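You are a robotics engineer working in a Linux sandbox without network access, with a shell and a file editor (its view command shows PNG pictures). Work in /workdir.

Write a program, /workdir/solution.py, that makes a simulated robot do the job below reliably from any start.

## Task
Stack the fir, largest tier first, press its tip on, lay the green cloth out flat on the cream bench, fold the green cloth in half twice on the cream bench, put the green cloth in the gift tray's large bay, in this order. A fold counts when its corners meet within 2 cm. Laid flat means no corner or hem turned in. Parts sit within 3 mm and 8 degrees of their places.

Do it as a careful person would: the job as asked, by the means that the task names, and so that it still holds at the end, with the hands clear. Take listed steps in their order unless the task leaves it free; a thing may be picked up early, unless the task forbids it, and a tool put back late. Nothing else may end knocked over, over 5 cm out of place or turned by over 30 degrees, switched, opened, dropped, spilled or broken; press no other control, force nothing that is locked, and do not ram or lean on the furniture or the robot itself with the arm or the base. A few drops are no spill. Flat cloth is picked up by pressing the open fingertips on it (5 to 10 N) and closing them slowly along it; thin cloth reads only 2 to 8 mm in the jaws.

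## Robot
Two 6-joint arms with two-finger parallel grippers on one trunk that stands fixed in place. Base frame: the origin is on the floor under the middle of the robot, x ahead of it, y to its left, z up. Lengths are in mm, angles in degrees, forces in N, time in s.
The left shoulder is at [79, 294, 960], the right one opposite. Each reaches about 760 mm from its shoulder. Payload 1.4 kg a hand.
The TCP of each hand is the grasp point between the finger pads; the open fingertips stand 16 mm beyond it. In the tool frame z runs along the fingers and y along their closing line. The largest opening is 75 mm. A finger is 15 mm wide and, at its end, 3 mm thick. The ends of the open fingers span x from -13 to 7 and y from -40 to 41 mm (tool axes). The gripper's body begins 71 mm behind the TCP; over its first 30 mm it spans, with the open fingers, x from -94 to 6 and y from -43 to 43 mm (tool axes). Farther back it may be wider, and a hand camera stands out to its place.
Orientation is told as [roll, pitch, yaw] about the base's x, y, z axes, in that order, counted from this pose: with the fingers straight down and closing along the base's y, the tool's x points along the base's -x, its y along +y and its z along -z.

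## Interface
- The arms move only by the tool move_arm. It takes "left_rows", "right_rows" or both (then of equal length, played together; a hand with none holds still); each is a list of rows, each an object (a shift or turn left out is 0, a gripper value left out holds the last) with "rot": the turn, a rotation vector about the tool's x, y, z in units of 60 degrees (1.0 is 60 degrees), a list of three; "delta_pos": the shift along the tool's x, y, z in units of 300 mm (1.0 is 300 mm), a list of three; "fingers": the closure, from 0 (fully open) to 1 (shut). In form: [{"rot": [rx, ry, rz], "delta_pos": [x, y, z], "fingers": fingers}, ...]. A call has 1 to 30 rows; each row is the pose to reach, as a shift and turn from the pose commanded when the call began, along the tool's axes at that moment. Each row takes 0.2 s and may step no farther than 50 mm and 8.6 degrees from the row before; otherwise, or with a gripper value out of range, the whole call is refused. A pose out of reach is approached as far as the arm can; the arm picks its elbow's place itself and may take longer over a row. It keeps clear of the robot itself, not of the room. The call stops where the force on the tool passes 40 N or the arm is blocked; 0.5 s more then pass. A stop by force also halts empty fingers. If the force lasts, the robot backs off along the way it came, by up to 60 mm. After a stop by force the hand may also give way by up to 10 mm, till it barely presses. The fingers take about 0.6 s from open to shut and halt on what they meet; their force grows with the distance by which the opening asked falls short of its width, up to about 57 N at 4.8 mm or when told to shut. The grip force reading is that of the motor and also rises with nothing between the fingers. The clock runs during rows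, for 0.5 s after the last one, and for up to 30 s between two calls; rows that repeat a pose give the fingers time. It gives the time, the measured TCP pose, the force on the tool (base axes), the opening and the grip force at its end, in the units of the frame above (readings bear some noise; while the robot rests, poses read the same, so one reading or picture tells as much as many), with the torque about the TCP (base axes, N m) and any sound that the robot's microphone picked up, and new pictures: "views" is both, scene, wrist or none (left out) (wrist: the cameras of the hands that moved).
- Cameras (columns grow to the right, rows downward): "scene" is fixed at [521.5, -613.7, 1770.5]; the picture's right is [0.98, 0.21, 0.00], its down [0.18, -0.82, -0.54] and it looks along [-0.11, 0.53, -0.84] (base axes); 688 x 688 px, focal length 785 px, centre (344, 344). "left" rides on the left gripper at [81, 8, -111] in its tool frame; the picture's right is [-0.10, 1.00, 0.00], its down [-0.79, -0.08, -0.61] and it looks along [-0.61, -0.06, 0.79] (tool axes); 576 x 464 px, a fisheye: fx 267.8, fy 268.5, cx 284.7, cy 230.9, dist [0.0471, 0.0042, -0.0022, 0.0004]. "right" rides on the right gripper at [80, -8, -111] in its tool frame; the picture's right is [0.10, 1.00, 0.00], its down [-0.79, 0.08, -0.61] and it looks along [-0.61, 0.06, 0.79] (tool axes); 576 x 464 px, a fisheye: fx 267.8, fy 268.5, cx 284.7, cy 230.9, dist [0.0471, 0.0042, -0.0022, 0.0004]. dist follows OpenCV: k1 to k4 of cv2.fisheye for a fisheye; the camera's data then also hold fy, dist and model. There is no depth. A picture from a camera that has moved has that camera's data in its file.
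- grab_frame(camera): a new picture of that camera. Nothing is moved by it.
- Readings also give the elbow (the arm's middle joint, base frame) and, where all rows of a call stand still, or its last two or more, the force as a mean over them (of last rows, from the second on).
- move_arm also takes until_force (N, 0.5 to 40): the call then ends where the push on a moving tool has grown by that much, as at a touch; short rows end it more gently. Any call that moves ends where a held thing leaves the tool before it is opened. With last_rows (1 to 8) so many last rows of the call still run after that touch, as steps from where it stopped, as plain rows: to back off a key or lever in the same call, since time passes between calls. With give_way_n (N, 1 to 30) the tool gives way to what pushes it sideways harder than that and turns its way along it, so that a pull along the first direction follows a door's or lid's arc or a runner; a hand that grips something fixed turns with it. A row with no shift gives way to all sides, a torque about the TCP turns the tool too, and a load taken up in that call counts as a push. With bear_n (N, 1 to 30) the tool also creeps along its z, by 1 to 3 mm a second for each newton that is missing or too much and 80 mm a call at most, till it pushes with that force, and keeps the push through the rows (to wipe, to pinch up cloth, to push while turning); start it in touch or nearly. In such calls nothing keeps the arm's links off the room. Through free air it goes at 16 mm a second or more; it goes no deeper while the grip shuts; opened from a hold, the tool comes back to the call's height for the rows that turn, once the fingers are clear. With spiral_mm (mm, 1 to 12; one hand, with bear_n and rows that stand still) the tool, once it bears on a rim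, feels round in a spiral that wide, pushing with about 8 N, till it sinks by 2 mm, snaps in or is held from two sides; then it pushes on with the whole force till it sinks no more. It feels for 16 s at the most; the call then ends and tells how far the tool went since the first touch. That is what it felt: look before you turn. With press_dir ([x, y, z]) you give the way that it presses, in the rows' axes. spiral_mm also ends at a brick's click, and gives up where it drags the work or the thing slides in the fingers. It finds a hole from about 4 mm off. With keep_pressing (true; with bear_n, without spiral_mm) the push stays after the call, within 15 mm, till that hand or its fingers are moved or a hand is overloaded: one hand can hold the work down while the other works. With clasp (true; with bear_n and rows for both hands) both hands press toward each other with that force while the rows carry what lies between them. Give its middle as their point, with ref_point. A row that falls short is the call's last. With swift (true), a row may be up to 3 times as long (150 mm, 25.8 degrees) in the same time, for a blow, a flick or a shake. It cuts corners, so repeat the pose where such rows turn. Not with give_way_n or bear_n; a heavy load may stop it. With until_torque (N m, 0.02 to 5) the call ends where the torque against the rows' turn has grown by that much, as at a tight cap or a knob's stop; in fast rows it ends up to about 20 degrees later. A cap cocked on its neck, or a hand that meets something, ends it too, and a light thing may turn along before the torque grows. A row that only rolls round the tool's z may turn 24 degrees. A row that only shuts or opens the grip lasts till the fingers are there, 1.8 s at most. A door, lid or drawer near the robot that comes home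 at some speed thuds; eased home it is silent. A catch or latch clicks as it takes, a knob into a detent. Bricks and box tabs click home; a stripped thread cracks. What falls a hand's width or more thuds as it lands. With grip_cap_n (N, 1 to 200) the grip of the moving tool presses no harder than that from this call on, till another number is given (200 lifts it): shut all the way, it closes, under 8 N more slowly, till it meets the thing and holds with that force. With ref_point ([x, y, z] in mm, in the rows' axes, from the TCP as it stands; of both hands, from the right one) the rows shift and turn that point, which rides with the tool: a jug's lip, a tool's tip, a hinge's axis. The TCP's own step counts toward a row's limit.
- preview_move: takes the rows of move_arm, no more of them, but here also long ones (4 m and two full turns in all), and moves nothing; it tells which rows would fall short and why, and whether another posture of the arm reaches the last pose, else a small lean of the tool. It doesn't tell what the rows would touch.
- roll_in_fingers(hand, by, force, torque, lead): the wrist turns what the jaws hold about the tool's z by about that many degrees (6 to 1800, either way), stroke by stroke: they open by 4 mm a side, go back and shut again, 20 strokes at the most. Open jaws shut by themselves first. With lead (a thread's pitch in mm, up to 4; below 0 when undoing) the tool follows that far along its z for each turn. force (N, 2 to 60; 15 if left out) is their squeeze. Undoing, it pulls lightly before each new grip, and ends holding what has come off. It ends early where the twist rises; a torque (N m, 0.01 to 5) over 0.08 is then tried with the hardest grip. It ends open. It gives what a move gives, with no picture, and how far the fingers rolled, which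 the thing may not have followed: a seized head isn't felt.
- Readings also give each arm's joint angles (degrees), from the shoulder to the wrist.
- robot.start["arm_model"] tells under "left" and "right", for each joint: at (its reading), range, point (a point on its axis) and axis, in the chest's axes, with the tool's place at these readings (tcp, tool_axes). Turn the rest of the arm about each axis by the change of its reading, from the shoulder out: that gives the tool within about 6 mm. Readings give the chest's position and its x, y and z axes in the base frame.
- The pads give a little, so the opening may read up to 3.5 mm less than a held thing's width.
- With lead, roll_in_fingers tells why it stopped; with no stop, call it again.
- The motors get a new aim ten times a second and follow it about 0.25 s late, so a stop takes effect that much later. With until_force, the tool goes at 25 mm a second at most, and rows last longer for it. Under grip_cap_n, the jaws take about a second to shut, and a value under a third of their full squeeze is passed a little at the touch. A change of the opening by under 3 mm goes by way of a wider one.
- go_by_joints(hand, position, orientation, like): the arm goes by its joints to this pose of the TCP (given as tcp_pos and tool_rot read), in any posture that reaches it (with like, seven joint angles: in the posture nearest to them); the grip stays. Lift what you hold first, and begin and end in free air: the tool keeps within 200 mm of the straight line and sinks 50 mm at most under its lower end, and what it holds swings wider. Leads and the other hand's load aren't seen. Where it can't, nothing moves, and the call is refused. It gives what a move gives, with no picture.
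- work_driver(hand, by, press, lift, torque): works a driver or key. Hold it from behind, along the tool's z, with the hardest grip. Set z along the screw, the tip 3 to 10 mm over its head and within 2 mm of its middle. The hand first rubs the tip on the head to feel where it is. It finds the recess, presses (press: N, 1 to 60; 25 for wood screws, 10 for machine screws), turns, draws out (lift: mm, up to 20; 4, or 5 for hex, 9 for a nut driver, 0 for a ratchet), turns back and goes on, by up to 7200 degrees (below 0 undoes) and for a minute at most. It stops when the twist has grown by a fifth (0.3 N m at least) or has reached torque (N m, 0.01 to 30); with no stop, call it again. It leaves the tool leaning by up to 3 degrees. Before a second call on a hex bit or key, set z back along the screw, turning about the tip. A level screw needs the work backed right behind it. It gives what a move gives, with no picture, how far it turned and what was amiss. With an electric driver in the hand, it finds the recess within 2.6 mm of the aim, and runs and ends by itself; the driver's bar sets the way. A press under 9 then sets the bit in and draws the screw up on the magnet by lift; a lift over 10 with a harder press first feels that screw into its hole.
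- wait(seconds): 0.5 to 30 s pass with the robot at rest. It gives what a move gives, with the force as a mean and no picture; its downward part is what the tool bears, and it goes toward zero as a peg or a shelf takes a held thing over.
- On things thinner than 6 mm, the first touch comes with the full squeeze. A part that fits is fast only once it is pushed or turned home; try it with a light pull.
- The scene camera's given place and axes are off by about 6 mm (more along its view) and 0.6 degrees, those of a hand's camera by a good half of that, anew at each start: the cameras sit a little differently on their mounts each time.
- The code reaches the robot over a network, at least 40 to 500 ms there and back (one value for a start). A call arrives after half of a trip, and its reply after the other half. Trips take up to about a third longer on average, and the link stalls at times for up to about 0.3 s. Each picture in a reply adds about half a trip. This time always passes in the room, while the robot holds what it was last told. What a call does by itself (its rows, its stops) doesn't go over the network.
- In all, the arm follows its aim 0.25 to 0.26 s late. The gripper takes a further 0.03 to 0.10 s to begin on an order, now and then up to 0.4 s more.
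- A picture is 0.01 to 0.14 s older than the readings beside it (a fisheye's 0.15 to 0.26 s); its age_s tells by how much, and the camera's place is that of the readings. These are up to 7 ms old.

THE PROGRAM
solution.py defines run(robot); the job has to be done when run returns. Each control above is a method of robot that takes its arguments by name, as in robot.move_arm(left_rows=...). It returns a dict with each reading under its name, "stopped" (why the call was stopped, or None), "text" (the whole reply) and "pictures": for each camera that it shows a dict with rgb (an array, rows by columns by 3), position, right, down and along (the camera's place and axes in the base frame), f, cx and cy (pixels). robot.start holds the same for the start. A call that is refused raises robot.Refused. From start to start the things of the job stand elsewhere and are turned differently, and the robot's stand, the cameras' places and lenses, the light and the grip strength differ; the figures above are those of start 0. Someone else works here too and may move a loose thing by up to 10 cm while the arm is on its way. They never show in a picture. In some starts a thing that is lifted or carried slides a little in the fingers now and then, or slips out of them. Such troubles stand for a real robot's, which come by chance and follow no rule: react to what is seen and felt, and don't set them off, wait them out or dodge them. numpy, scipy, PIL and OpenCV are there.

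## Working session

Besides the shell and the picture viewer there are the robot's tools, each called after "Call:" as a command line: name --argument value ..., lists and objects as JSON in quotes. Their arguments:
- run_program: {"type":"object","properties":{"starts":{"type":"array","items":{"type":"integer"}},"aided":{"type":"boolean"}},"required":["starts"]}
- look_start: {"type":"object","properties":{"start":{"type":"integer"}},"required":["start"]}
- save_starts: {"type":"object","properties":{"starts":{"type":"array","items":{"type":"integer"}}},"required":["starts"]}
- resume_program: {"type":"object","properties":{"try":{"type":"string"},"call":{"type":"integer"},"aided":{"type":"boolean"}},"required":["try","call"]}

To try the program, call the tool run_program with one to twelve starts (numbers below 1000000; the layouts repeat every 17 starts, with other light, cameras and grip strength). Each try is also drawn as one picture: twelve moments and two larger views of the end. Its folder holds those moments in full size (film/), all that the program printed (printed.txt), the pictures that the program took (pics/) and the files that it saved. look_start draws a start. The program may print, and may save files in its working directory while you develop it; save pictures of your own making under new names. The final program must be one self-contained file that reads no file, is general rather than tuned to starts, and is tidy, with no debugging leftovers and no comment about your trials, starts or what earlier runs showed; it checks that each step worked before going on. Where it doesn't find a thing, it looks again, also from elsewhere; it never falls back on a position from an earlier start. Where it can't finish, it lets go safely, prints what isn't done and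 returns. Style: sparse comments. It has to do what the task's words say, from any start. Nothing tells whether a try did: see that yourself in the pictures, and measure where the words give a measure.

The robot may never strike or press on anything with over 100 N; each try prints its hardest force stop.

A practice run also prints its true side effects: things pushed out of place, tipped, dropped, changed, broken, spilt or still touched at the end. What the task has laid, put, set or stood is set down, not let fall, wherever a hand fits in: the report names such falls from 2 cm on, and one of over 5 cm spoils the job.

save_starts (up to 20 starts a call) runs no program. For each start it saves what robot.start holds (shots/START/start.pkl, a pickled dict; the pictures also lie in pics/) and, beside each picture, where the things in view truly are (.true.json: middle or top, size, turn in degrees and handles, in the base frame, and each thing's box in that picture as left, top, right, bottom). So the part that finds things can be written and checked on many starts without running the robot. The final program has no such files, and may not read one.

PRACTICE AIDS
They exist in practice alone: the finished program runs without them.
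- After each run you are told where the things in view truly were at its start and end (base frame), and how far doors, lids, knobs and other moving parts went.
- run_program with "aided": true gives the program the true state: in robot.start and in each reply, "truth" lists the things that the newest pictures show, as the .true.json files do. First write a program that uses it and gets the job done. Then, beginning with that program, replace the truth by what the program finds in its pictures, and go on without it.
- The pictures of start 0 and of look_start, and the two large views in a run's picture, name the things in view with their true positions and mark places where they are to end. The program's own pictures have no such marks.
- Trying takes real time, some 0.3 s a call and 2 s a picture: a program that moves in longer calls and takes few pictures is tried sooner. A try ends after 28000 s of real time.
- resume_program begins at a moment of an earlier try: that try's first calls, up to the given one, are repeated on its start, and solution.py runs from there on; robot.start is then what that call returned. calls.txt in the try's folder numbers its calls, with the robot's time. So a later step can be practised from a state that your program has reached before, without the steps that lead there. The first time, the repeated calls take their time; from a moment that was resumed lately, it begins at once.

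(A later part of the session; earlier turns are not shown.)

Call:
run_program --starts '[264,265,266,267,268,269,270,271,272,273,274,275]' --aided true

```text
start 264: the program ran to its end; ended at 621 s after 280 calls; force stops 0; side effects: none; picture: runs/071_start264/film.png
truly, at the start (base frame, mm): largest fir tier middle [274.0, -114.0, 748.0], turned -19.0 degrees; large fir tier middle [567.0, -85.0, 748.0], turned 95.0 degrees; middle fir tier middle [229.0, 69.0, 748.0], turned -93.0 degrees; small fir tier middle [452.0, -54.0, 748.0], turned 97.0 degrees; smallest fir tier middle [372.0, -100.0, 748.0], turned 77.0 degrees; fir tip middle [452.0, 3.0, 755.0], turned 105.0 degrees; green cloth middle [462.0, 218.0, 742.0], its own corners [[297.0, 351.0, 741.0], [538.0, 192.0, 742.0], [648.0, 104.0, 741.0], [511.0, 246.0, 741.0]], 65% lying open; cream bench top [507.0, 5.0, 740.0], turned -90.0 degrees; gift tray's large bay top [482.0, -290.0, 745.0], turned -90.0 degrees; fir tree foot middle [317.0, -240.0, 809.0], turned -90.0 degrees; gift tray middle [432.0, -290.0, 755.0], turned -90.0 degrees
truly, at the end (base frame, mm): largest fir tier middle [317.0, -241.0, 787.0], turned -78.0 degrees; large fir tier middle [316.0, -241.0, 804.0], turned 35.0 degrees; middle fir tier middle [316.0, -242.0, 821.0], turned -26.0 degrees; small fir tier middle [317.0, -241.0, 838.0], turned -153.0 degrees; smallest fir tier middle [317.0, -241.0, 855.0], turned 57.0 degrees; fir tip middle [316.0, -241.0, 879.0], turned 30.0 degrees; green cloth middle [484.0, -288.0, 748.0], its own corners [[415.0, -195.0, 746.0], [412.0, -197.0, 746.0], [417.0, -197.0, 748.0], [414.0, -205.0, 749.0]], 27% lying open; cream bench top [507.0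, 5.0, 740.0], turned -90.0 degrees; gift tray's large bay top [482.0, -290.0, 745.0], turned -90.0 degrees; fir tree foot middle [316.0, -241.0, 809.0], turned -90.0 degrees; gift tray middle [432.0, -290.0, 755.0], turned -90.0 degrees

start 265: the program ran to its end; ended at 1063 s after 406 calls; force stops 0; side effects: none; picture: runs/071_start265/film.png
truly, at the start (base frame, mm): largest fir tier middle [305.0, -36.0, 748.0], turned -11.0 degrees; large fir tier middle [604.0, 64.0, 748.0], turned 107.0 degrees; middle fir tier middle [206.0, 28.0, 748.0], turned -92.0 degrees; small fir tier middle [394.0, 56.0, 748.0], turned -117.0 degrees; smallest fir tier middle [381.0, -61.0, 748.0], turned 118.0 degrees; fir tip middle [279.0, 43.0, 755.0], turned 130.0 degrees; green cloth middle [427.0, 270.0, 742.0], its own corners [[229.0, 348.0, 741.0], [507.0, 268.0, 742.0], [638.0, 217.0, 741.0], [465.0, 310.0, 741.0]], 65% lying open; cream bench top [457.0, 55.0, 740.0], turned -90.0 degrees; gift tray's large bay top [432.0, -240.0, 745.0], turned -90.0 degrees; fir tree foot middle [267.0, -190.0, 809.0], turned -90.0 degrees; gift tray middle [382.0, -240.0, 755.0], turned -90.0 degrees
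truly, at the end (base frame, mm): largest fir tier middle [268.0, -191.0, 787.0], turned -51.0 degrees; large fir tier middle [268.0, -191.0, 804.0], turned 10.0 degrees; middle fir tier middle [268.0, -190.0, 821.0], turned -23.0 degrees; small fir tier middle [268.0, -190.0, 838.0], turned -178.0 degrees; smallest fir tier middle [268.0, -190.0, 855.0], turned 92.0 degrees; fir tip middle [267.0, -191.0, 879.0], turned 105.0 degrees; green cloth middle [433.0, -235.0, 748.0], its own corners [[361.0, -145.0, 746.0], [360.0, -149.0, 746.0], [360.0, -150.0, 748.0], [356.0, -154.0, 749.0]], 27% lying open; cream bench top [457.0, 55.0, 740.0], turned -90.0 degrees; gift tray's large bay top [432.0, -240.0, 745.0], turned -90.0 degrees; fir tree foot middle [267.0, -191.0, 809.0], turned -90.0 degrees; gift tray middle [382.0, -240.0, 755.0], turned -90.0 degrees

start 266: the program ran to its end; ended at 1430 s after 626 calls; force stops 0; side effects: none; picture: runs/071_start266/film.png
truly, at the start (base frame, mm): largest fir tier middle [266.0, -36.0, 748.0], turned 132.0 degrees; large fir tier middle [360.0, -103.0, 748.0], turned -87.0 degrees; middle fir tier middle [615.0, -72.0, 748.0], turned 130.0 degrees; small fir tier middle [507.0, -109.0, 748.0], turned -55.0 degrees; smallest fir tier middle [513.0, -31.0, 748.0], turned 56.0 degrees; fir tip middle [370.0, -17.0, 755.0], turned 168.0 degrees; green cloth middle [514.0, 241.0, 742.0], its own corners [[328.0, 344.0, 741.0], [593.0, 229.0, 742.0], [717.0, 161.0, 741.0], [556.0, 278.0, 741.0]], 65% lying open; cream bench top [507.0, 5.0, 740.0], turned -90.0 degrees; gift tray's large bay top [482.0, -290.0, 745.0], turned -90.0 degrees; fir tree foot middle [317.0, -240.0, 809.0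], turned -90.0 degrees; gift tray middle [432.0, -290.0, 755.0], turned -90.0 degrees
truly, at the end (base frame, mm): largest fir tier middle [317.0, -240.0, 787.0], turned 94.0 degrees; large fir tier middle [317.0, -240.0, 804.0], turned -96.0 degrees; middle fir tier middle [317.0, -240.0, 821.0], turned 30.0 degrees; small fir tier middle [317.0, -240.0, 838.0], turned -124.0 degrees; smallest fir tier middle [317.0, -240.0, 855.0], turned -8.0 degrees; fir tip middle [317.0, -240.0, 880.0], turned 120.0 degrees; green cloth middle [483.0, -278.0, 749.0], its own corners [[417.0, -180.0, 746.0], [420.0, -182.0, 747.0], [422.0, -182.0, 750.0], [407.0, -201.0, 748.0]], 27% lying open; cream bench top [507.0, 5.0, 740.0], turned -90.0 degrees; gift tray's large bay top [482.0, -290.0, 745.0], turned -90.0 degrees; fir tree foot middle [317.0, -240.0, 809.0], turned -90.0 degrees; gift tray middle [432.0, -290.0, 755.0], turned -90.0 degrees

start 267: the program ran to its end; ended at 753 s after 360 calls; force stops 0; side effects: none; picture: runs/071_start267/film.png
truly, at the start (base frame, mm): largest fir tier middle [412.0, -43.0, 748.0], turned 80.0 degrees; large fir tier middle [508.0, -81.0, 748.0], turned 107.0 degrees; middle fir tier middle [310.0, -87.0, 748.0], turned -36.0 degrees; small fir tier middle [646.0, -115.0, 748.0], turned -69.0 degrees; smallest fir tier middle [495.0, 1.0, 748.0], turned 158.0 degrees; fir tip middle [341.0, -5.0, 755.0], turned 101.0 degrees; green cloth middle [459.0, 219.0, 742.0], its own corners [[281.0, 335.0, 741.0], [537.0, 201.0, 742.0], [656.0, 125.0, 741.0], [504.0, 253.0, 741.0]], 65% lying open; cream bench top [507.0, 5.0, 740.0], turned -90.0 degrees; gift tray's large bay top [482.0,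 -290.0, 745.0], turned -90.0 degrees; fir tree foot middle [317.0, -240.0, 809.0], turned -90.0 degrees; gift tray middle [432.0, -290.0, 755.0], turned -90.0 degrees
truly, at the end (base frame, mm): largest fir tier middle [317.0, -241.0, 787.0], turned -4.0 degrees; large fir tier middle [317.0, -240.0, 804.0], turned 110.0 degrees; middle fir tier middle [317.0, -240.0, 821.0], turned -33.0 degrees; small fir tier middle [317.0, -240.0, 838.0], turned 177.0 degrees; smallest fir tier middle [317.0, -240.0, 855.0], turned 76.0 degrees; fir tip middle [317.0, -240.0, 879.0], turned 41.0 degrees; green cloth middle [481.0, -290.0, 748.0], its own corners [[408.0, -202.0, 746.0], [405.0, -206.0, 746.0], [406.0, -204.0, 747.0], [401.0, -212.0, 749.0]], 27% lying open; cream bench top [507.0, 5.0, 740.0], turned -90.0 degrees; gift tray's large bay top [482.0, -290.0, 745.0], turned -90.0 degrees; fir tree foot middle [317.0, -240.0, 809.0], turned -90.0 degrees; gift tray middle [432.0, -290.0, 755.0], turned -90.0 degrees

start 268: the program ran to its end; ended at 1195 s after 498 calls; force stops 0; side effects: none; picture: runs/071_start268/film.png
truly, at the start (base frame, mm): largest fir tier middle [333.0, -121.0, 748.0], turned -88.0 degrees; large fir tier middle [541.0, -78.0, 748.0], turned 85.0 degrees; middle fir tier middle [263.0, -8.0, 748.0], turned -1.0 degrees; small fir tier middle [352.0, -41.0, 748.0], turned 48.0 degrees; smallest fir tier middle [480.0, 8.0, 748.0], turned 116.0 degrees; fir tip middle [393.0, -120.0, 755.0], turned 9.0 degrees; green cloth middle [378.0, 235.0, 742.0], its own corners [[210.0, 365.0, 741.0], [454.0, 210.0, 742.0], [566.0, 125.0, 741.0], [426.0, 264.0, 741.0]], 65% lying open; cream bench top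 [457.0, 5.0, 740.0], turned -90.0 degrees; gift tray's large bay top [432.0, -290.0, 745.0], turned -90.0 degrees; fir tree foot middle [267.0, -240.0, 809.0], turned -90.0 degrees; gift tray middle [382.0, -290.0, 755.0], turned -90.0 degrees
truly, at the end (base frame, mm): largest fir tier middle [267.0, -244.0, 787.0], turned -175.0 degrees; large fir tier middle [267.0, -243.0, 804.0], turned 75.0 degrees; middle fir tier middle [267.0, -243.0, 821.0], turned -30.0 degrees; small fir tier middle [267.0, -243.0, 838.0], turned 13.0 degrees; smallest fir tier middle [267.0, -243.0, 855.0], turned 35.0 degrees; fir tip middle [267.0, -243.0, 879.0], turned -12.0 degrees; green cloth middle [439.0, -289.0, 748.0], its own corners [[375.0, -189.0, 746.0], [376.0, -192.0, 747.0], [379.0, -193.0, 748.0], [372.0, -203.0, 748.0]], 27% lying open; cream bench top [457.0, 5.0, 740.0], turned -90.0 degrees; gift tray's large bay top [432.0, -290.0, 745.0], turned -90.0 degrees; fir tree foot middle [267.0, -243.0, 809.0], turned -89.0 degrees; gift tray middle [382.0, -290.0, 755.0], turned -90.0 degrees

start 269: the program ran to its end; ended at 911 s after 416 calls; force stops 0; side effects: none; picture: runs/071_start269/film.png
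truly, at the start (base frame, mm): largest fir tier middle [437.0, -62.0, 748.0], turned 166.0 degrees; large fir tier middle [665.0, -67.0, 748.0], turned 126.0 degrees; middle fir tier middle [244.0, -120.0, 748.0], turned 87.0 degrees; small fir tier middle [312.0, -40.0, 748.0], turned 161.0 degrees; smallest fir tier middle [513.0, -63.0, 748.0], turned 153.0 degrees; fir tip middle [573.0, -62.0, 755.0], turned -71.0 degrees; green cloth middle [457.0, 208.0, 742.0], its own corners [[320.0, 371.0, 741.0], [526.0, 168.0, 742.0], [617.0, 61.0, 741.0], [509.0, 228.0, 741.0]], 64% lying open; cream bench top [507.0, 5.0, 740.0], turned -90.0 degrees; gift tray's large bay top [482.0, -290.0, 745.0], turned -90.0 degrees; fir tree foot middle [317.0, -240.0, 809.0], turned -90.0 degrees; gift tray middle [432.0, -290.0, 755.0], turned -90.0 degrees
truly, at the end (base frame, mm): largest fir tier middle [317.0, -242.0, 787.0], turned 116.0 degrees; large fir tier middle [317.0, -242.0, 804.0], turned 77.0 degrees; middle fir tier middle [317.0, -242.0, 821.0], turned 77.0 degrees; small fir tier middle [317.0, -242.0, 838.0], turned 128.0 degrees; smallest fir tier middle [317.0, -242.0, 855.0], turned 86.0 degrees; fir tip middle [317.0, -242.0, 879.0], turned -178.0 degrees; green cloth middle [492.0, -289.0, 748.0], its own corners [[422.0, -194.0, 746.0], [422.0, -196.0, 747.0], [430.0, -196.0, 748.0], [428.0, -200.0, 749.0]], 27% lying open; cream bench top [507.0, 5.0, 740.0], turned -90.0 degrees; gift tray's large bay top [482.0, -290.0, 745.0], turned -90.0 degrees; fir tree foot middle [317.0, -242.0, 809.0], turned -90.0 degrees; gift tray middle [432.0, -290.0, 755.0], turned -90.0 degrees

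start 270: the program ran to its end; ended at 848 s after 383 calls; force stops 0; side effects: none; picture: runs/071_start270/film.png
truly, at the start (base frame, mm): largest fir tier middle [401.0, -59.0, 748.0], turned -110.0 degrees; large fir tier middle [649.0, 43.0, 748.0], turned -144.0 degrees; middle fir tier middle [311.0, -34.0, 748.0], turned 90.0 degrees; small fir tier middle [550.0, 18.0, 748.0], turned -8.0 degrees; smallest fir tier middle [448.0, 33.0, 748.0], turned 122.0 degrees; fir tip middle [616.0, -72.0, 755.0], turned -136.0 degrees; green cloth middle [543.0, 252.0, 742.0], its own corners [[352.0, 344.0, 741.0], [623.0, 245.0, 742.0], [750.0, 185.0, 741.0], [583.0, 292.0, 741.0]], 65% lying open; cream bench top [557.0, 55.0, 740.0], turned -90.0 degrees; gift tray's large bay top [532.0, -240.0, 745.0], turned -90.0 degrees; fir tree foot middle [367.0, -190.0, 809.0], turned -90.0 degrees; gift tray middle [482.0, -240.0, 755.0], turned -90.0 degrees
truly, at the end (base frame, mm): largest fir tier middle [368.0, -191.0, 787.0], turned -106.0 degrees; large fir tier middle [368.0, -191.0, 804.0], turned 151.0 degrees; middle fir tier middle [368.0, -191.0, 821.0], turned 74.0 degrees; small fir tier middle [368.0, -191.0, 838.0], turned -2.0 degrees; smallest fir tier middle [368.0, -191.0, 855.0], turned 60.0 degrees; fir tip middle [367.0, -191.0, 879.0], turned 172.0 degrees; green cloth middle [531.0, -239.0, 748.0], its own corners [[458.0, -148.0, 746.0], [457.0, -152.0, 747.0], [463.0, -148.0, 748.0], [455.0, -161.0, 753.0]], 27% lying open; cream bench top [557.0, 55.0, 740.0], turned -90.0 degrees; gift tray's large bay top [532.0, -240.0, 745.0], turned -90.0 degrees; fir tree foot middle [367.0, -191.0, 809.0], turned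 -90.0 degrees; gift tray middle [482.0, -240.0, 755.0], turned -90.0 degrees

start 271: the program ran to its end; ended at 842 s after 386 calls; force stops 0; side effects: none; picture: runs/071_start271/film.png
truly, at the start (base frame, mm): largest fir tier middle [330.0, -145.0, 748.0], turned 59.0 degrees; large fir tier middle [505.0, -100.0, 748.0], turned -123.0 degrees; middle fir tier middle [244.0, -79.0, 748.0], turned -62.0 degrees; small fir tier middle [335.0, -59.0, 748.0], turned 7.0 degrees; smallest fir tier middle [427.0, -69.0, 748.0], turned -146.0 degrees; fir tip middle [202.0, -183.0, 755.0], turned -64.0 degrees; green cloth middle [446.0, 168.0, 742.0], its own corners [[269.0, 287.0, 741.0], [523.0, 149.0, 742.0], [640.0, 70.0, 741.0], [491.0, 201.0, 741.0]], 64% lying open; cream bench top [457.0, -45.0, 740.0], turned -90.0 degrees; gift tray's large bay top [432.0, -340.0, 745.0], turned -90.0 degrees; fir tree foot middle [267.0, -290.0, 809.0], turned -90.0 degrees; gift tray middle [382.0, -340.0, 755.0], turned -90.0 degrees
truly, at the end (base frame, mm): largest fir tier middle [266.0, -291.0, 787.0], turned 32.0 degrees; large fir tier middle [267.0, -291.0, 804.0], turned 177.0 degrees; middle fir tier middle [267.0, -291.0, 821.0], turned -79.0 degrees; small fir tier middle [267.0, -290.0, 838.0], turned -43.0 degrees; smallest fir tier middle [266.0, -291.0, 855.0], turned 155.0 degrees; fir tip middle [267.0, -291.0, 879.0], turned -32.0 degrees; green cloth middle [440.0, -336.0, 748.0], its own corners [[371.0, -241.0, 746.0], [369.0, -246.0, 746.0], [377.0, -245.0, 748.0], [379.0, -249.0, 755.0]], 28% lying open; cream bench top [457.0, -45.0, 740.0], turned -90.0 degrees; gift tray's large bay top [432.0,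 -340.0, 745.0], turned -90.0 degrees; fir tree foot middle [266.0, -291.0, 809.0], turned -90.0 degrees; gift tray middle [382.0, -340.0, 755.0], turned -90.0 degrees

start 272: the program ran to its end; ended at 586 s after 285 calls; force stops 0; side effects: none; picture: runs/071_start272/film.png
truly, at the start (base frame, mm): largest fir tier middle [271.0, 13.0, 748.0], turned 148.0 degrees; large fir tier middle [526.0, -23.0, 748.0], turned -95.0 degrees; middle fir tier middle [359.0, 57.0, 748.0], turned -61.0 degrees; small fir tier middle [607.0, -57.0, 748.0], turned -74.0 degrees; smallest fir tier middle [395.0, -84.0, 748.0], turned -167.0 degrees; fir tip middle [454.0, -74.0, 755.0], turned 111.0 degrees; green cloth middle [484.0, 314.0, 742.0], its own corners [[339.0, 469.0, 741.0], [555.0, 278.0, 742.0], [652.0, 175.0, 741.0], [537.0, 334.0, 741.0]], 65% lying open; cream bench top [507.0, 55.0, 740.0], turned -90.0 degrees; gift tray's large bay top [482.0, -240.0, 745.0], turned -90.0 degrees; fir tree foot middle [317.0, -190.0, 809.0], turned -90.0 degrees; gift tray middle [432.0, -240.0, 755.0], turned -90.0 degrees
truly, at the end (base frame, mm): largest fir tier middle [319.0, -191.0, 787.0], turned 116.0 degrees; large fir tier middle [319.0, -191.0, 804.0], turned -153.0 degrees; middle fir tier middle [319.0, -191.0, 821.0], turned -115.0 degrees; small fir tier middle [319.0, -191.0, 838.0], turned -145.0 degrees; smallest fir tier middle [319.0, -191.0, 855.0], turned 162.0 degrees; fir tip middle [319.0, -191.0, 880.0], turned 73.0 degrees; green cloth middle [490.0, -238.0, 748.0], its own corners [[422.0, -142.0, 746.0], [421.0, -146.0, 746.0], [426.0, -144.0, 749.0], [421.0, -152.0, 749.0]], 28% lying open; cream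 bench top [507.0, 55.0, 740.0], turned -90.0 degrees; gift tray's large bay top [482.0, -240.0, 745.0], turned -90.0 degrees; fir tree foot middle [319.0, -191.0, 809.0], turned -90.0 degrees; gift tray middle [432.0, -240.0, 755.0], turned -90.0 degrees

start 273: the program ran to its end; ended at 997 s after 415 calls; force stops 0; side effects: none; picture: runs/071_start273/film.png
truly, at the start (base frame, mm): largest fir tier middle [375.0, -70.0, 748.0], turned -91.0 degrees; large fir tier middle [572.0, -104.0, 748.0], turned 12.0 degrees; middle fir tier middle [238.0, -157.0, 748.0], turned -81.0 degrees; small fir tier middle [218.0, -70.0, 748.0], turned -119.0 degrees; smallest fir tier middle [432.0, -144.0, 748.0], turned -145.0 degrees; fir tip middle [357.0, -156.0, 755.0], turned 7.0 degrees; green cloth middle [472.0, 143.0, 742.0], its own corners [[288.0, 251.0, 741.0], [550.0, 129.0, 742.0], [672.0, 55.0, 741.0], [516.0, 178.0, 741.0]], 65% lying open; cream bench top [457.0, -45.0, 740.0], turned -90.0 degrees; gift tray's large bay top [432.0, -340.0, 745.0], turned -90.0 degrees; fir tree foot middle [267.0, -290.0, 809.0], turned -90.0 degrees; gift tray middle [382.0, -340.0, 755.0], turned -90.0 degrees
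truly, at the end (base frame, mm): largest fir tier middle [268.0, -291.0, 787.0], turned -134.0 degrees; large fir tier middle [269.0, -291.0, 804.0], turned -64.0 degrees; middle fir tier middle [269.0, -291.0, 821.0], turned -80.0 degrees; small fir tier middle [269.0, -291.0, 838.0], turned -103.0 degrees; smallest fir tier middle [269.0, -291.0, 855.0], turned 175.0 degrees; fir tip middle [268.0, -291.0, 880.0], turned -16.0 degrees; green cloth middle [438.0, -339.0, 748.0], its own corners [[369.0, -242.0, 746.0], [369.0, -248.0, 747.0], [375.0, -246.0, 748.0], [369.0, -252.0, 749.0]], 27% lying open; cream bench top [457.0, -45.0, 740.0], turned -90.0 degrees; gift tray's large bay top [432.0, -340.0, 745.0], turned -90.0 degrees; fir tree foot middle [268.0, -291.0, 809.0], turned -90.0 degrees; gift tray middle [382.0, -340.0, 755.0], turned -90.0 degrees

start 274: the program ran to its end; ended at 667 s after 285 calls; force stops 0; side effects: none; picture: runs/071_start274/film.png
truly, at the start (base frame, mm): largest fir tier middle [478.0, -87.0, 748.0], turned 127.0 degrees; large fir tier middle [691.0, -71.0, 748.0], turned -129.0 degrees; middle fir tier middle [393.0, -137.0, 748.0], turned 168.0 degrees; small fir tier middle [556.0, -177.0, 748.0], turned -100.0 degrees; smallest fir tier middle [566.0, -78.0, 748.0], turned 65.0 degrees; fir tip middle [331.0, -121.0, 755.0], turned -26.0 degrees; green cloth middle [519.0, 178.0, 742.0], its own corners [[338.0, 290.0, 741.0], [597.0, 162.0, 742.0], [717.0, 88.0, 741.0], [563.0, 213.0, 741.0]], 65% lying open; cream bench top [557.0, -45.0, 740.0], turned -90.0 degrees; gift tray's large bay top [532.0, -340.0, 745.0], turned -90.0 degrees; fir tree foot middle [367.0, -290.0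, 809.0], turned -90.0 degrees; gift tray middle [482.0, -340.0, 755.0], turned -90.0 degrees
truly, at the end (base frame, mm): largest fir tier middle [367.0, -291.0, 787.0], turned 74.0 degrees; large fir tier middle [367.0, -291.0, 804.0], turned 167.0 degrees; middle fir tier middle [367.0, -291.0, 821.0], turned 162.0 degrees; small fir tier middle [366.0, -291.0, 838.0], turned -165.0 degrees; smallest fir tier middle [367.0, -291.0, 855.0], turned -22.0 degrees; fir tip middle [367.0, -291.0, 880.0], turned -51.0 degrees; green cloth middle [531.0, -331.0, 748.0], its own corners [[465.0, -237.0, 746.0], [462.0, -238.0, 746.0], [465.0, -239.0, 747.0], [460.0, -250.0, 749.0]], 26% lying open; cream bench top [557.0, -45.0, 740.0], turned -90.0 degrees; gift tray's large bay top [532.0, -340.0, 745.0], turned -90.0 degrees; fir tree foot middle [367.0, -291.0, 809.0], turned -90.0 degrees; gift tray middle [482.0, -340.0, 755.0], turned -90.0 degrees

start 275: the program ran to its end; ended at 583 s after 279 calls; force stops 0; side effects: none; picture: runs/071_start275/film.png
truly, at the start (base frame, mm): largest fir tier middle [432.0, -137.0, 748.0], turned -89.0 degrees; large fir tier middle [564.0, -148.0, 748.0], turned -126.0 degrees; middle fir tier middle [327.0, -132.0, 748.0], turned 52.0 degrees; small fir tier middle [583.0, -225.0, 748.0], turned -55.0 degrees; smallest fir tier middle [685.0, -131.0, 748.0], turned 111.0 degrees; fir tip middle [463.0, -201.0, 755.0], turned -3.0 degrees; green cloth middle [538.0, 130.0, 742.0], its own corners [[334.0, 189.0, 741.0], [617.0, 135.0, 742.0], [753.0, 97.0, 741.0], [573.0, 173.0, 741.0]], 65% lying open; cream bench top [557.0, -95.0, 740.0], turned -90.0 degrees; gift tray's large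 bay top [532.0, -390.0, 745.0], turned -90.0 degrees; fir tree foot middle [367.0, -340.0, 809.0], turned -90.0 degrees; gift tray middle [482.0, -390.0, 755.0], turned -90.0 degrees
truly, at the end (base frame, mm): largest fir tier middle [367.0, -341.0, 787.0], turned -163.0 degrees; large fir tier middle [366.0, -341.0, 804.0], turned 170.0 degrees; middle fir tier middle [366.0, -340.0, 821.0], turned 31.0 degrees; small fir tier middle [366.0, -340.0, 838.0], turned -110.0 degrees; smallest fir tier middle [366.0, -340.0, 855.0], turned 29.0 degrees; fir tip middle [366.0, -341.0, 879.0], turned -25.0 degrees; green cloth middle [546.0, -388.0, 748.0], its own corners [[480.0, -294.0, 746.0], [478.0, -295.0, 746.0], [485.0, -295.0, 748.0], [480.0, -299.0, 749.0]], 27% lying open; cream bench top [557.0, -95.0, 740.0], turned -90.0 degrees; gift tray's large bay top [532.0, -390.0, 745.0], turned -90.0 degrees; fir tree foot middle [366.0, -341.0, 809.0], turned -90.0 degrees; gift tray middle [482.0, -390.0, 755.0], turned -90.0 degrees
```

```bash
cd /workdir; python dev/rep.py 71 460 | sed 's/chk[^ ]*//g'
```

```text
264 |b [0.65] |d S [0.65] [0.94] |d S [0.9] [1.0 z7] hol0,-14 |f ext=0 [1.0 z7] hol0,-14 |f w1.8/1.8 [2,3]  |g [3,3] [3,1] [2,1] w2.4 <6>  |p <7> <6> w2.4 <10> 
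265 |b [0.65] |d S [0.64] [0.95] |d S [0.89] [1.0 z11] hol0,-11 |f ext=1 |d S [0.78] [0.93] |d S [0.94] [1.0 z6] hol0,12 |d S [0.96 z16] [0.99 z14] stretch17 True [1.0 z6] hol-6,0 |d S [0.93] [1.0 z5] hol0,-11 |f w1.8/2.0 [4,2]  |g [4,3] [4,1] w2.2 <7>  |p <8> <10> w2.0 <10> 
266 |b [0.65] |d S [0.64] S [0.65] [0.95] |d S [0.77] [0.89] |d S [0.79] [1.0 z4] hol14,0 |d S [1.0 z9] S [1.0 z5] [1.0 z4] hol0,-12 |f ext=2 |d S [0.85] [0.97 z23] |d S [0.92] [1.0 z8] hol0,9 |d S [0.86] [1.0 z10] hol-1,0 |d S [0.91] [0.98 z13] hol0,-12 |f w0.0/2.0 [0.94] |d S [0.94] S [0.78] S [0.92] [1.0 z10] hol0,15 |d S [0.92] [0.98 z12] stretch15 True [0.98 z7] hol-4,0 |d S [0.88] [1.0 z13] hol1,-15 w1.8/2.0 [5,1]  |g [5,1] w2.0 <7>  |
267 |b [0.65] |d S [0.66] [0.95] |d S [0.93] [1.0 z3] hol0,-12 |f ext=1 |d S [0.91] [1.0 z9] hol21,0 |d S [0.88] [1.0 z4] hol0,-14 |f w1.8/1.8 [6,5]  |g [6,5] [5,3] w2.0 <9>  |p <9> <10> w1.8 <12> 
268 |b SLIP RESCUE [0.65] |d S [0.65] [0.93] |d S [0.93] [1.0 z14] hol0,-14 |f ext=2 |d S [0.75] [1.0 z4] |d S [0.91] [1.0 z10] hol0,15 |d S [0.71] S [0.81] [1.0 z16] stretch16 True [1.0 z8] hol-8,2 |d S [0.96 z12] [1.0 z12] hol0,-14 |f w1.9/1.8 [2,2]  |g [3,3] [2,3] w2.1 <9>  |p <10> w2.1 <14> 
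269 |b [0.65] |d S [0.65] [0.96 z15] |d S [0.92] [1.0 z12] hol0,-16 |f ext=2 |d S [0.87] [1.0 z4] |d S [0.92] [1.0 z10] hol0,13 |d S [0.92] [1.0 z7] hol-4,0 |d S [0.96 z13] [1.0 z14] hol0,-16 |f w1.9/1.9 [2,2]  |g [3,3] [3,2] w2.2 <10>  |p <10> <9> w3.0 <8> 
270 |b [0.65] |d S [0.62] S [0.63] [0.86] |d S [0.82] [1.0 z11] hol0,-14 |f ext=1 |d S [0.98 z16] S [0.93] [1.0 z4] hol13,-1 |d S [0.89] [1.0 z13] hol0,-15 |f w1.9/2.1 [4,6]  |g [4,6] [4,5] w2.1 <13>  |p <15> <14> w1.9 <15> 
271 |b [0.64] |d S [0.65] [0.95] |d S [0.91] [1.0 z11] hol0,-12 |f ext=2 |d S [0.82] [0.95] |d S [0.98 z16] [1.0 z7] hol0,12 |d S [0.79] [1.0 z6] hol-11,0 |d S [0.96 z17] [1.0 z12] hol0,-14 |f w2.0/2.0 [3,2]  |g [4,2] [4,3] w2.2 <10>  |p <9> <8> w2.1 <11> 
272 |b [0.65] |d S [0.66] [0.96 z14] |d S [0.93] [1.0 z5] hol0,-14 |f ext=0 [1.0 z5] hol0,-14 |f w1.8/1.8 [5,5]  |g [4,5] [5,5] w2.1 <9>  |p <11> <10> <11> w2.4 <10> 
273 |b miss miss [0.65] |d S [0.65] [0.95] |d S [0.87] [1.0 z6] hol0,-15 |f ext=2 |d S [0.78] [0.84] |d S [0.86] [1.0 z5] hol0,16 |d S [0.78] [0.98 z15] stretch18 True [0.99 z8] hol-8,0 |d S [0.88] [1.0 z14] hol0,-12 |f w1.8/1.9 [6,4]  |g [6,4] [6,2] w2.1 <10>  |p <11> w2.1 <10> 
274 |b [0.65] |d S [0.66] [0.96 z17] |d S [0.88] [1.0 z4] hol0,-16 |f ext=0 [1.0 z4] hol0,-16 |f w1.8/1.8 [2,4]  |g [4,4] [4,3] w2.1 <6>  |p <7> <9> <10> w1.5 <14> 
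275 |b [0.65] |d S [0.65] [0.97 z12] |d S [0.9] [1.0 z9] hol0,-15 |f ext=0 [1.0 z9] hol0,-15 |f w1.9/1.9 [3,4]  |g [2,4] [3,4] w2.2 <8>  |p <7> <8> w2.2 <7> 
```

```bash
cd /workdir; ls; ls src dev | head -120; wc -l src/*
```

```text
__pycache__
dev
pics
runs
shots
solution.py
src
start0
dev:
a.jpg
an1.py
an10.py
an11.py
an12.py
an13.py
an14.py
an15.py
an16.py
an17.py
an18.py
an19.py
an2.py
an20.py
an21.py
an22.py
an23.py
an24.npy
an24.py
an25.py
an26.py
an27.py
an28.py
an29.py
an3.py
an30.py
an31.py
an32.py
an33.py
an34.py
an35.py
an36.py
an37.py
an38.npy
an38.py
an39.pkl
an39.py
an4.py
an40.py
an41.py
an42.npy
an42.py
an5.py
an6.py
an7.py
an8.py
an9.py
base0.py
blob.py
blob_drape.py
blob_old.py
build.sh
common.py
devtail.py
e.py
e1.py
e2.py
e3.py
ed.py
film.py
final_v19.py
fits3.pkl
last.sh
lib.py
m0.jpg
m1.jpg
m2.jpg
mkscenes.py
o1.txt
o2.txt
pics.py
pnp.py
rep.py
room_base.pkl
room_base.txt
room_slab.pkl
room_slab.txt
room_x.pkl
scenes.pkl
sheet.py
src_v1
src_v10
src_v11
src_v12
src_v13
src_v14
src_v15
src_v16
src_v17
src_v18
src_v19
src_v2
src_v20
src_v21
src_v22
src_v23
src_v24
src_v25
src_v26
src_v27
src_v28
src_v3
src_v4
src_v5
src_v6
src_v7
src_v8
src_v9
stage.py
state.py
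t.py
t10.py
t11.py
t12.py
t13.py
t14.py
t15.py
t16.py
t17.py
   121 src/a_geometry.py
   257 src/b_vision.py
   242 src/c_arm.py
   296 src/d_cell.py
   608 src/e_fir.py
   132 src/f_shape.py
   177 src/g_strokes.py
   472 src/h_cloth.py
    28 src/z_main.py
  2333 total
```

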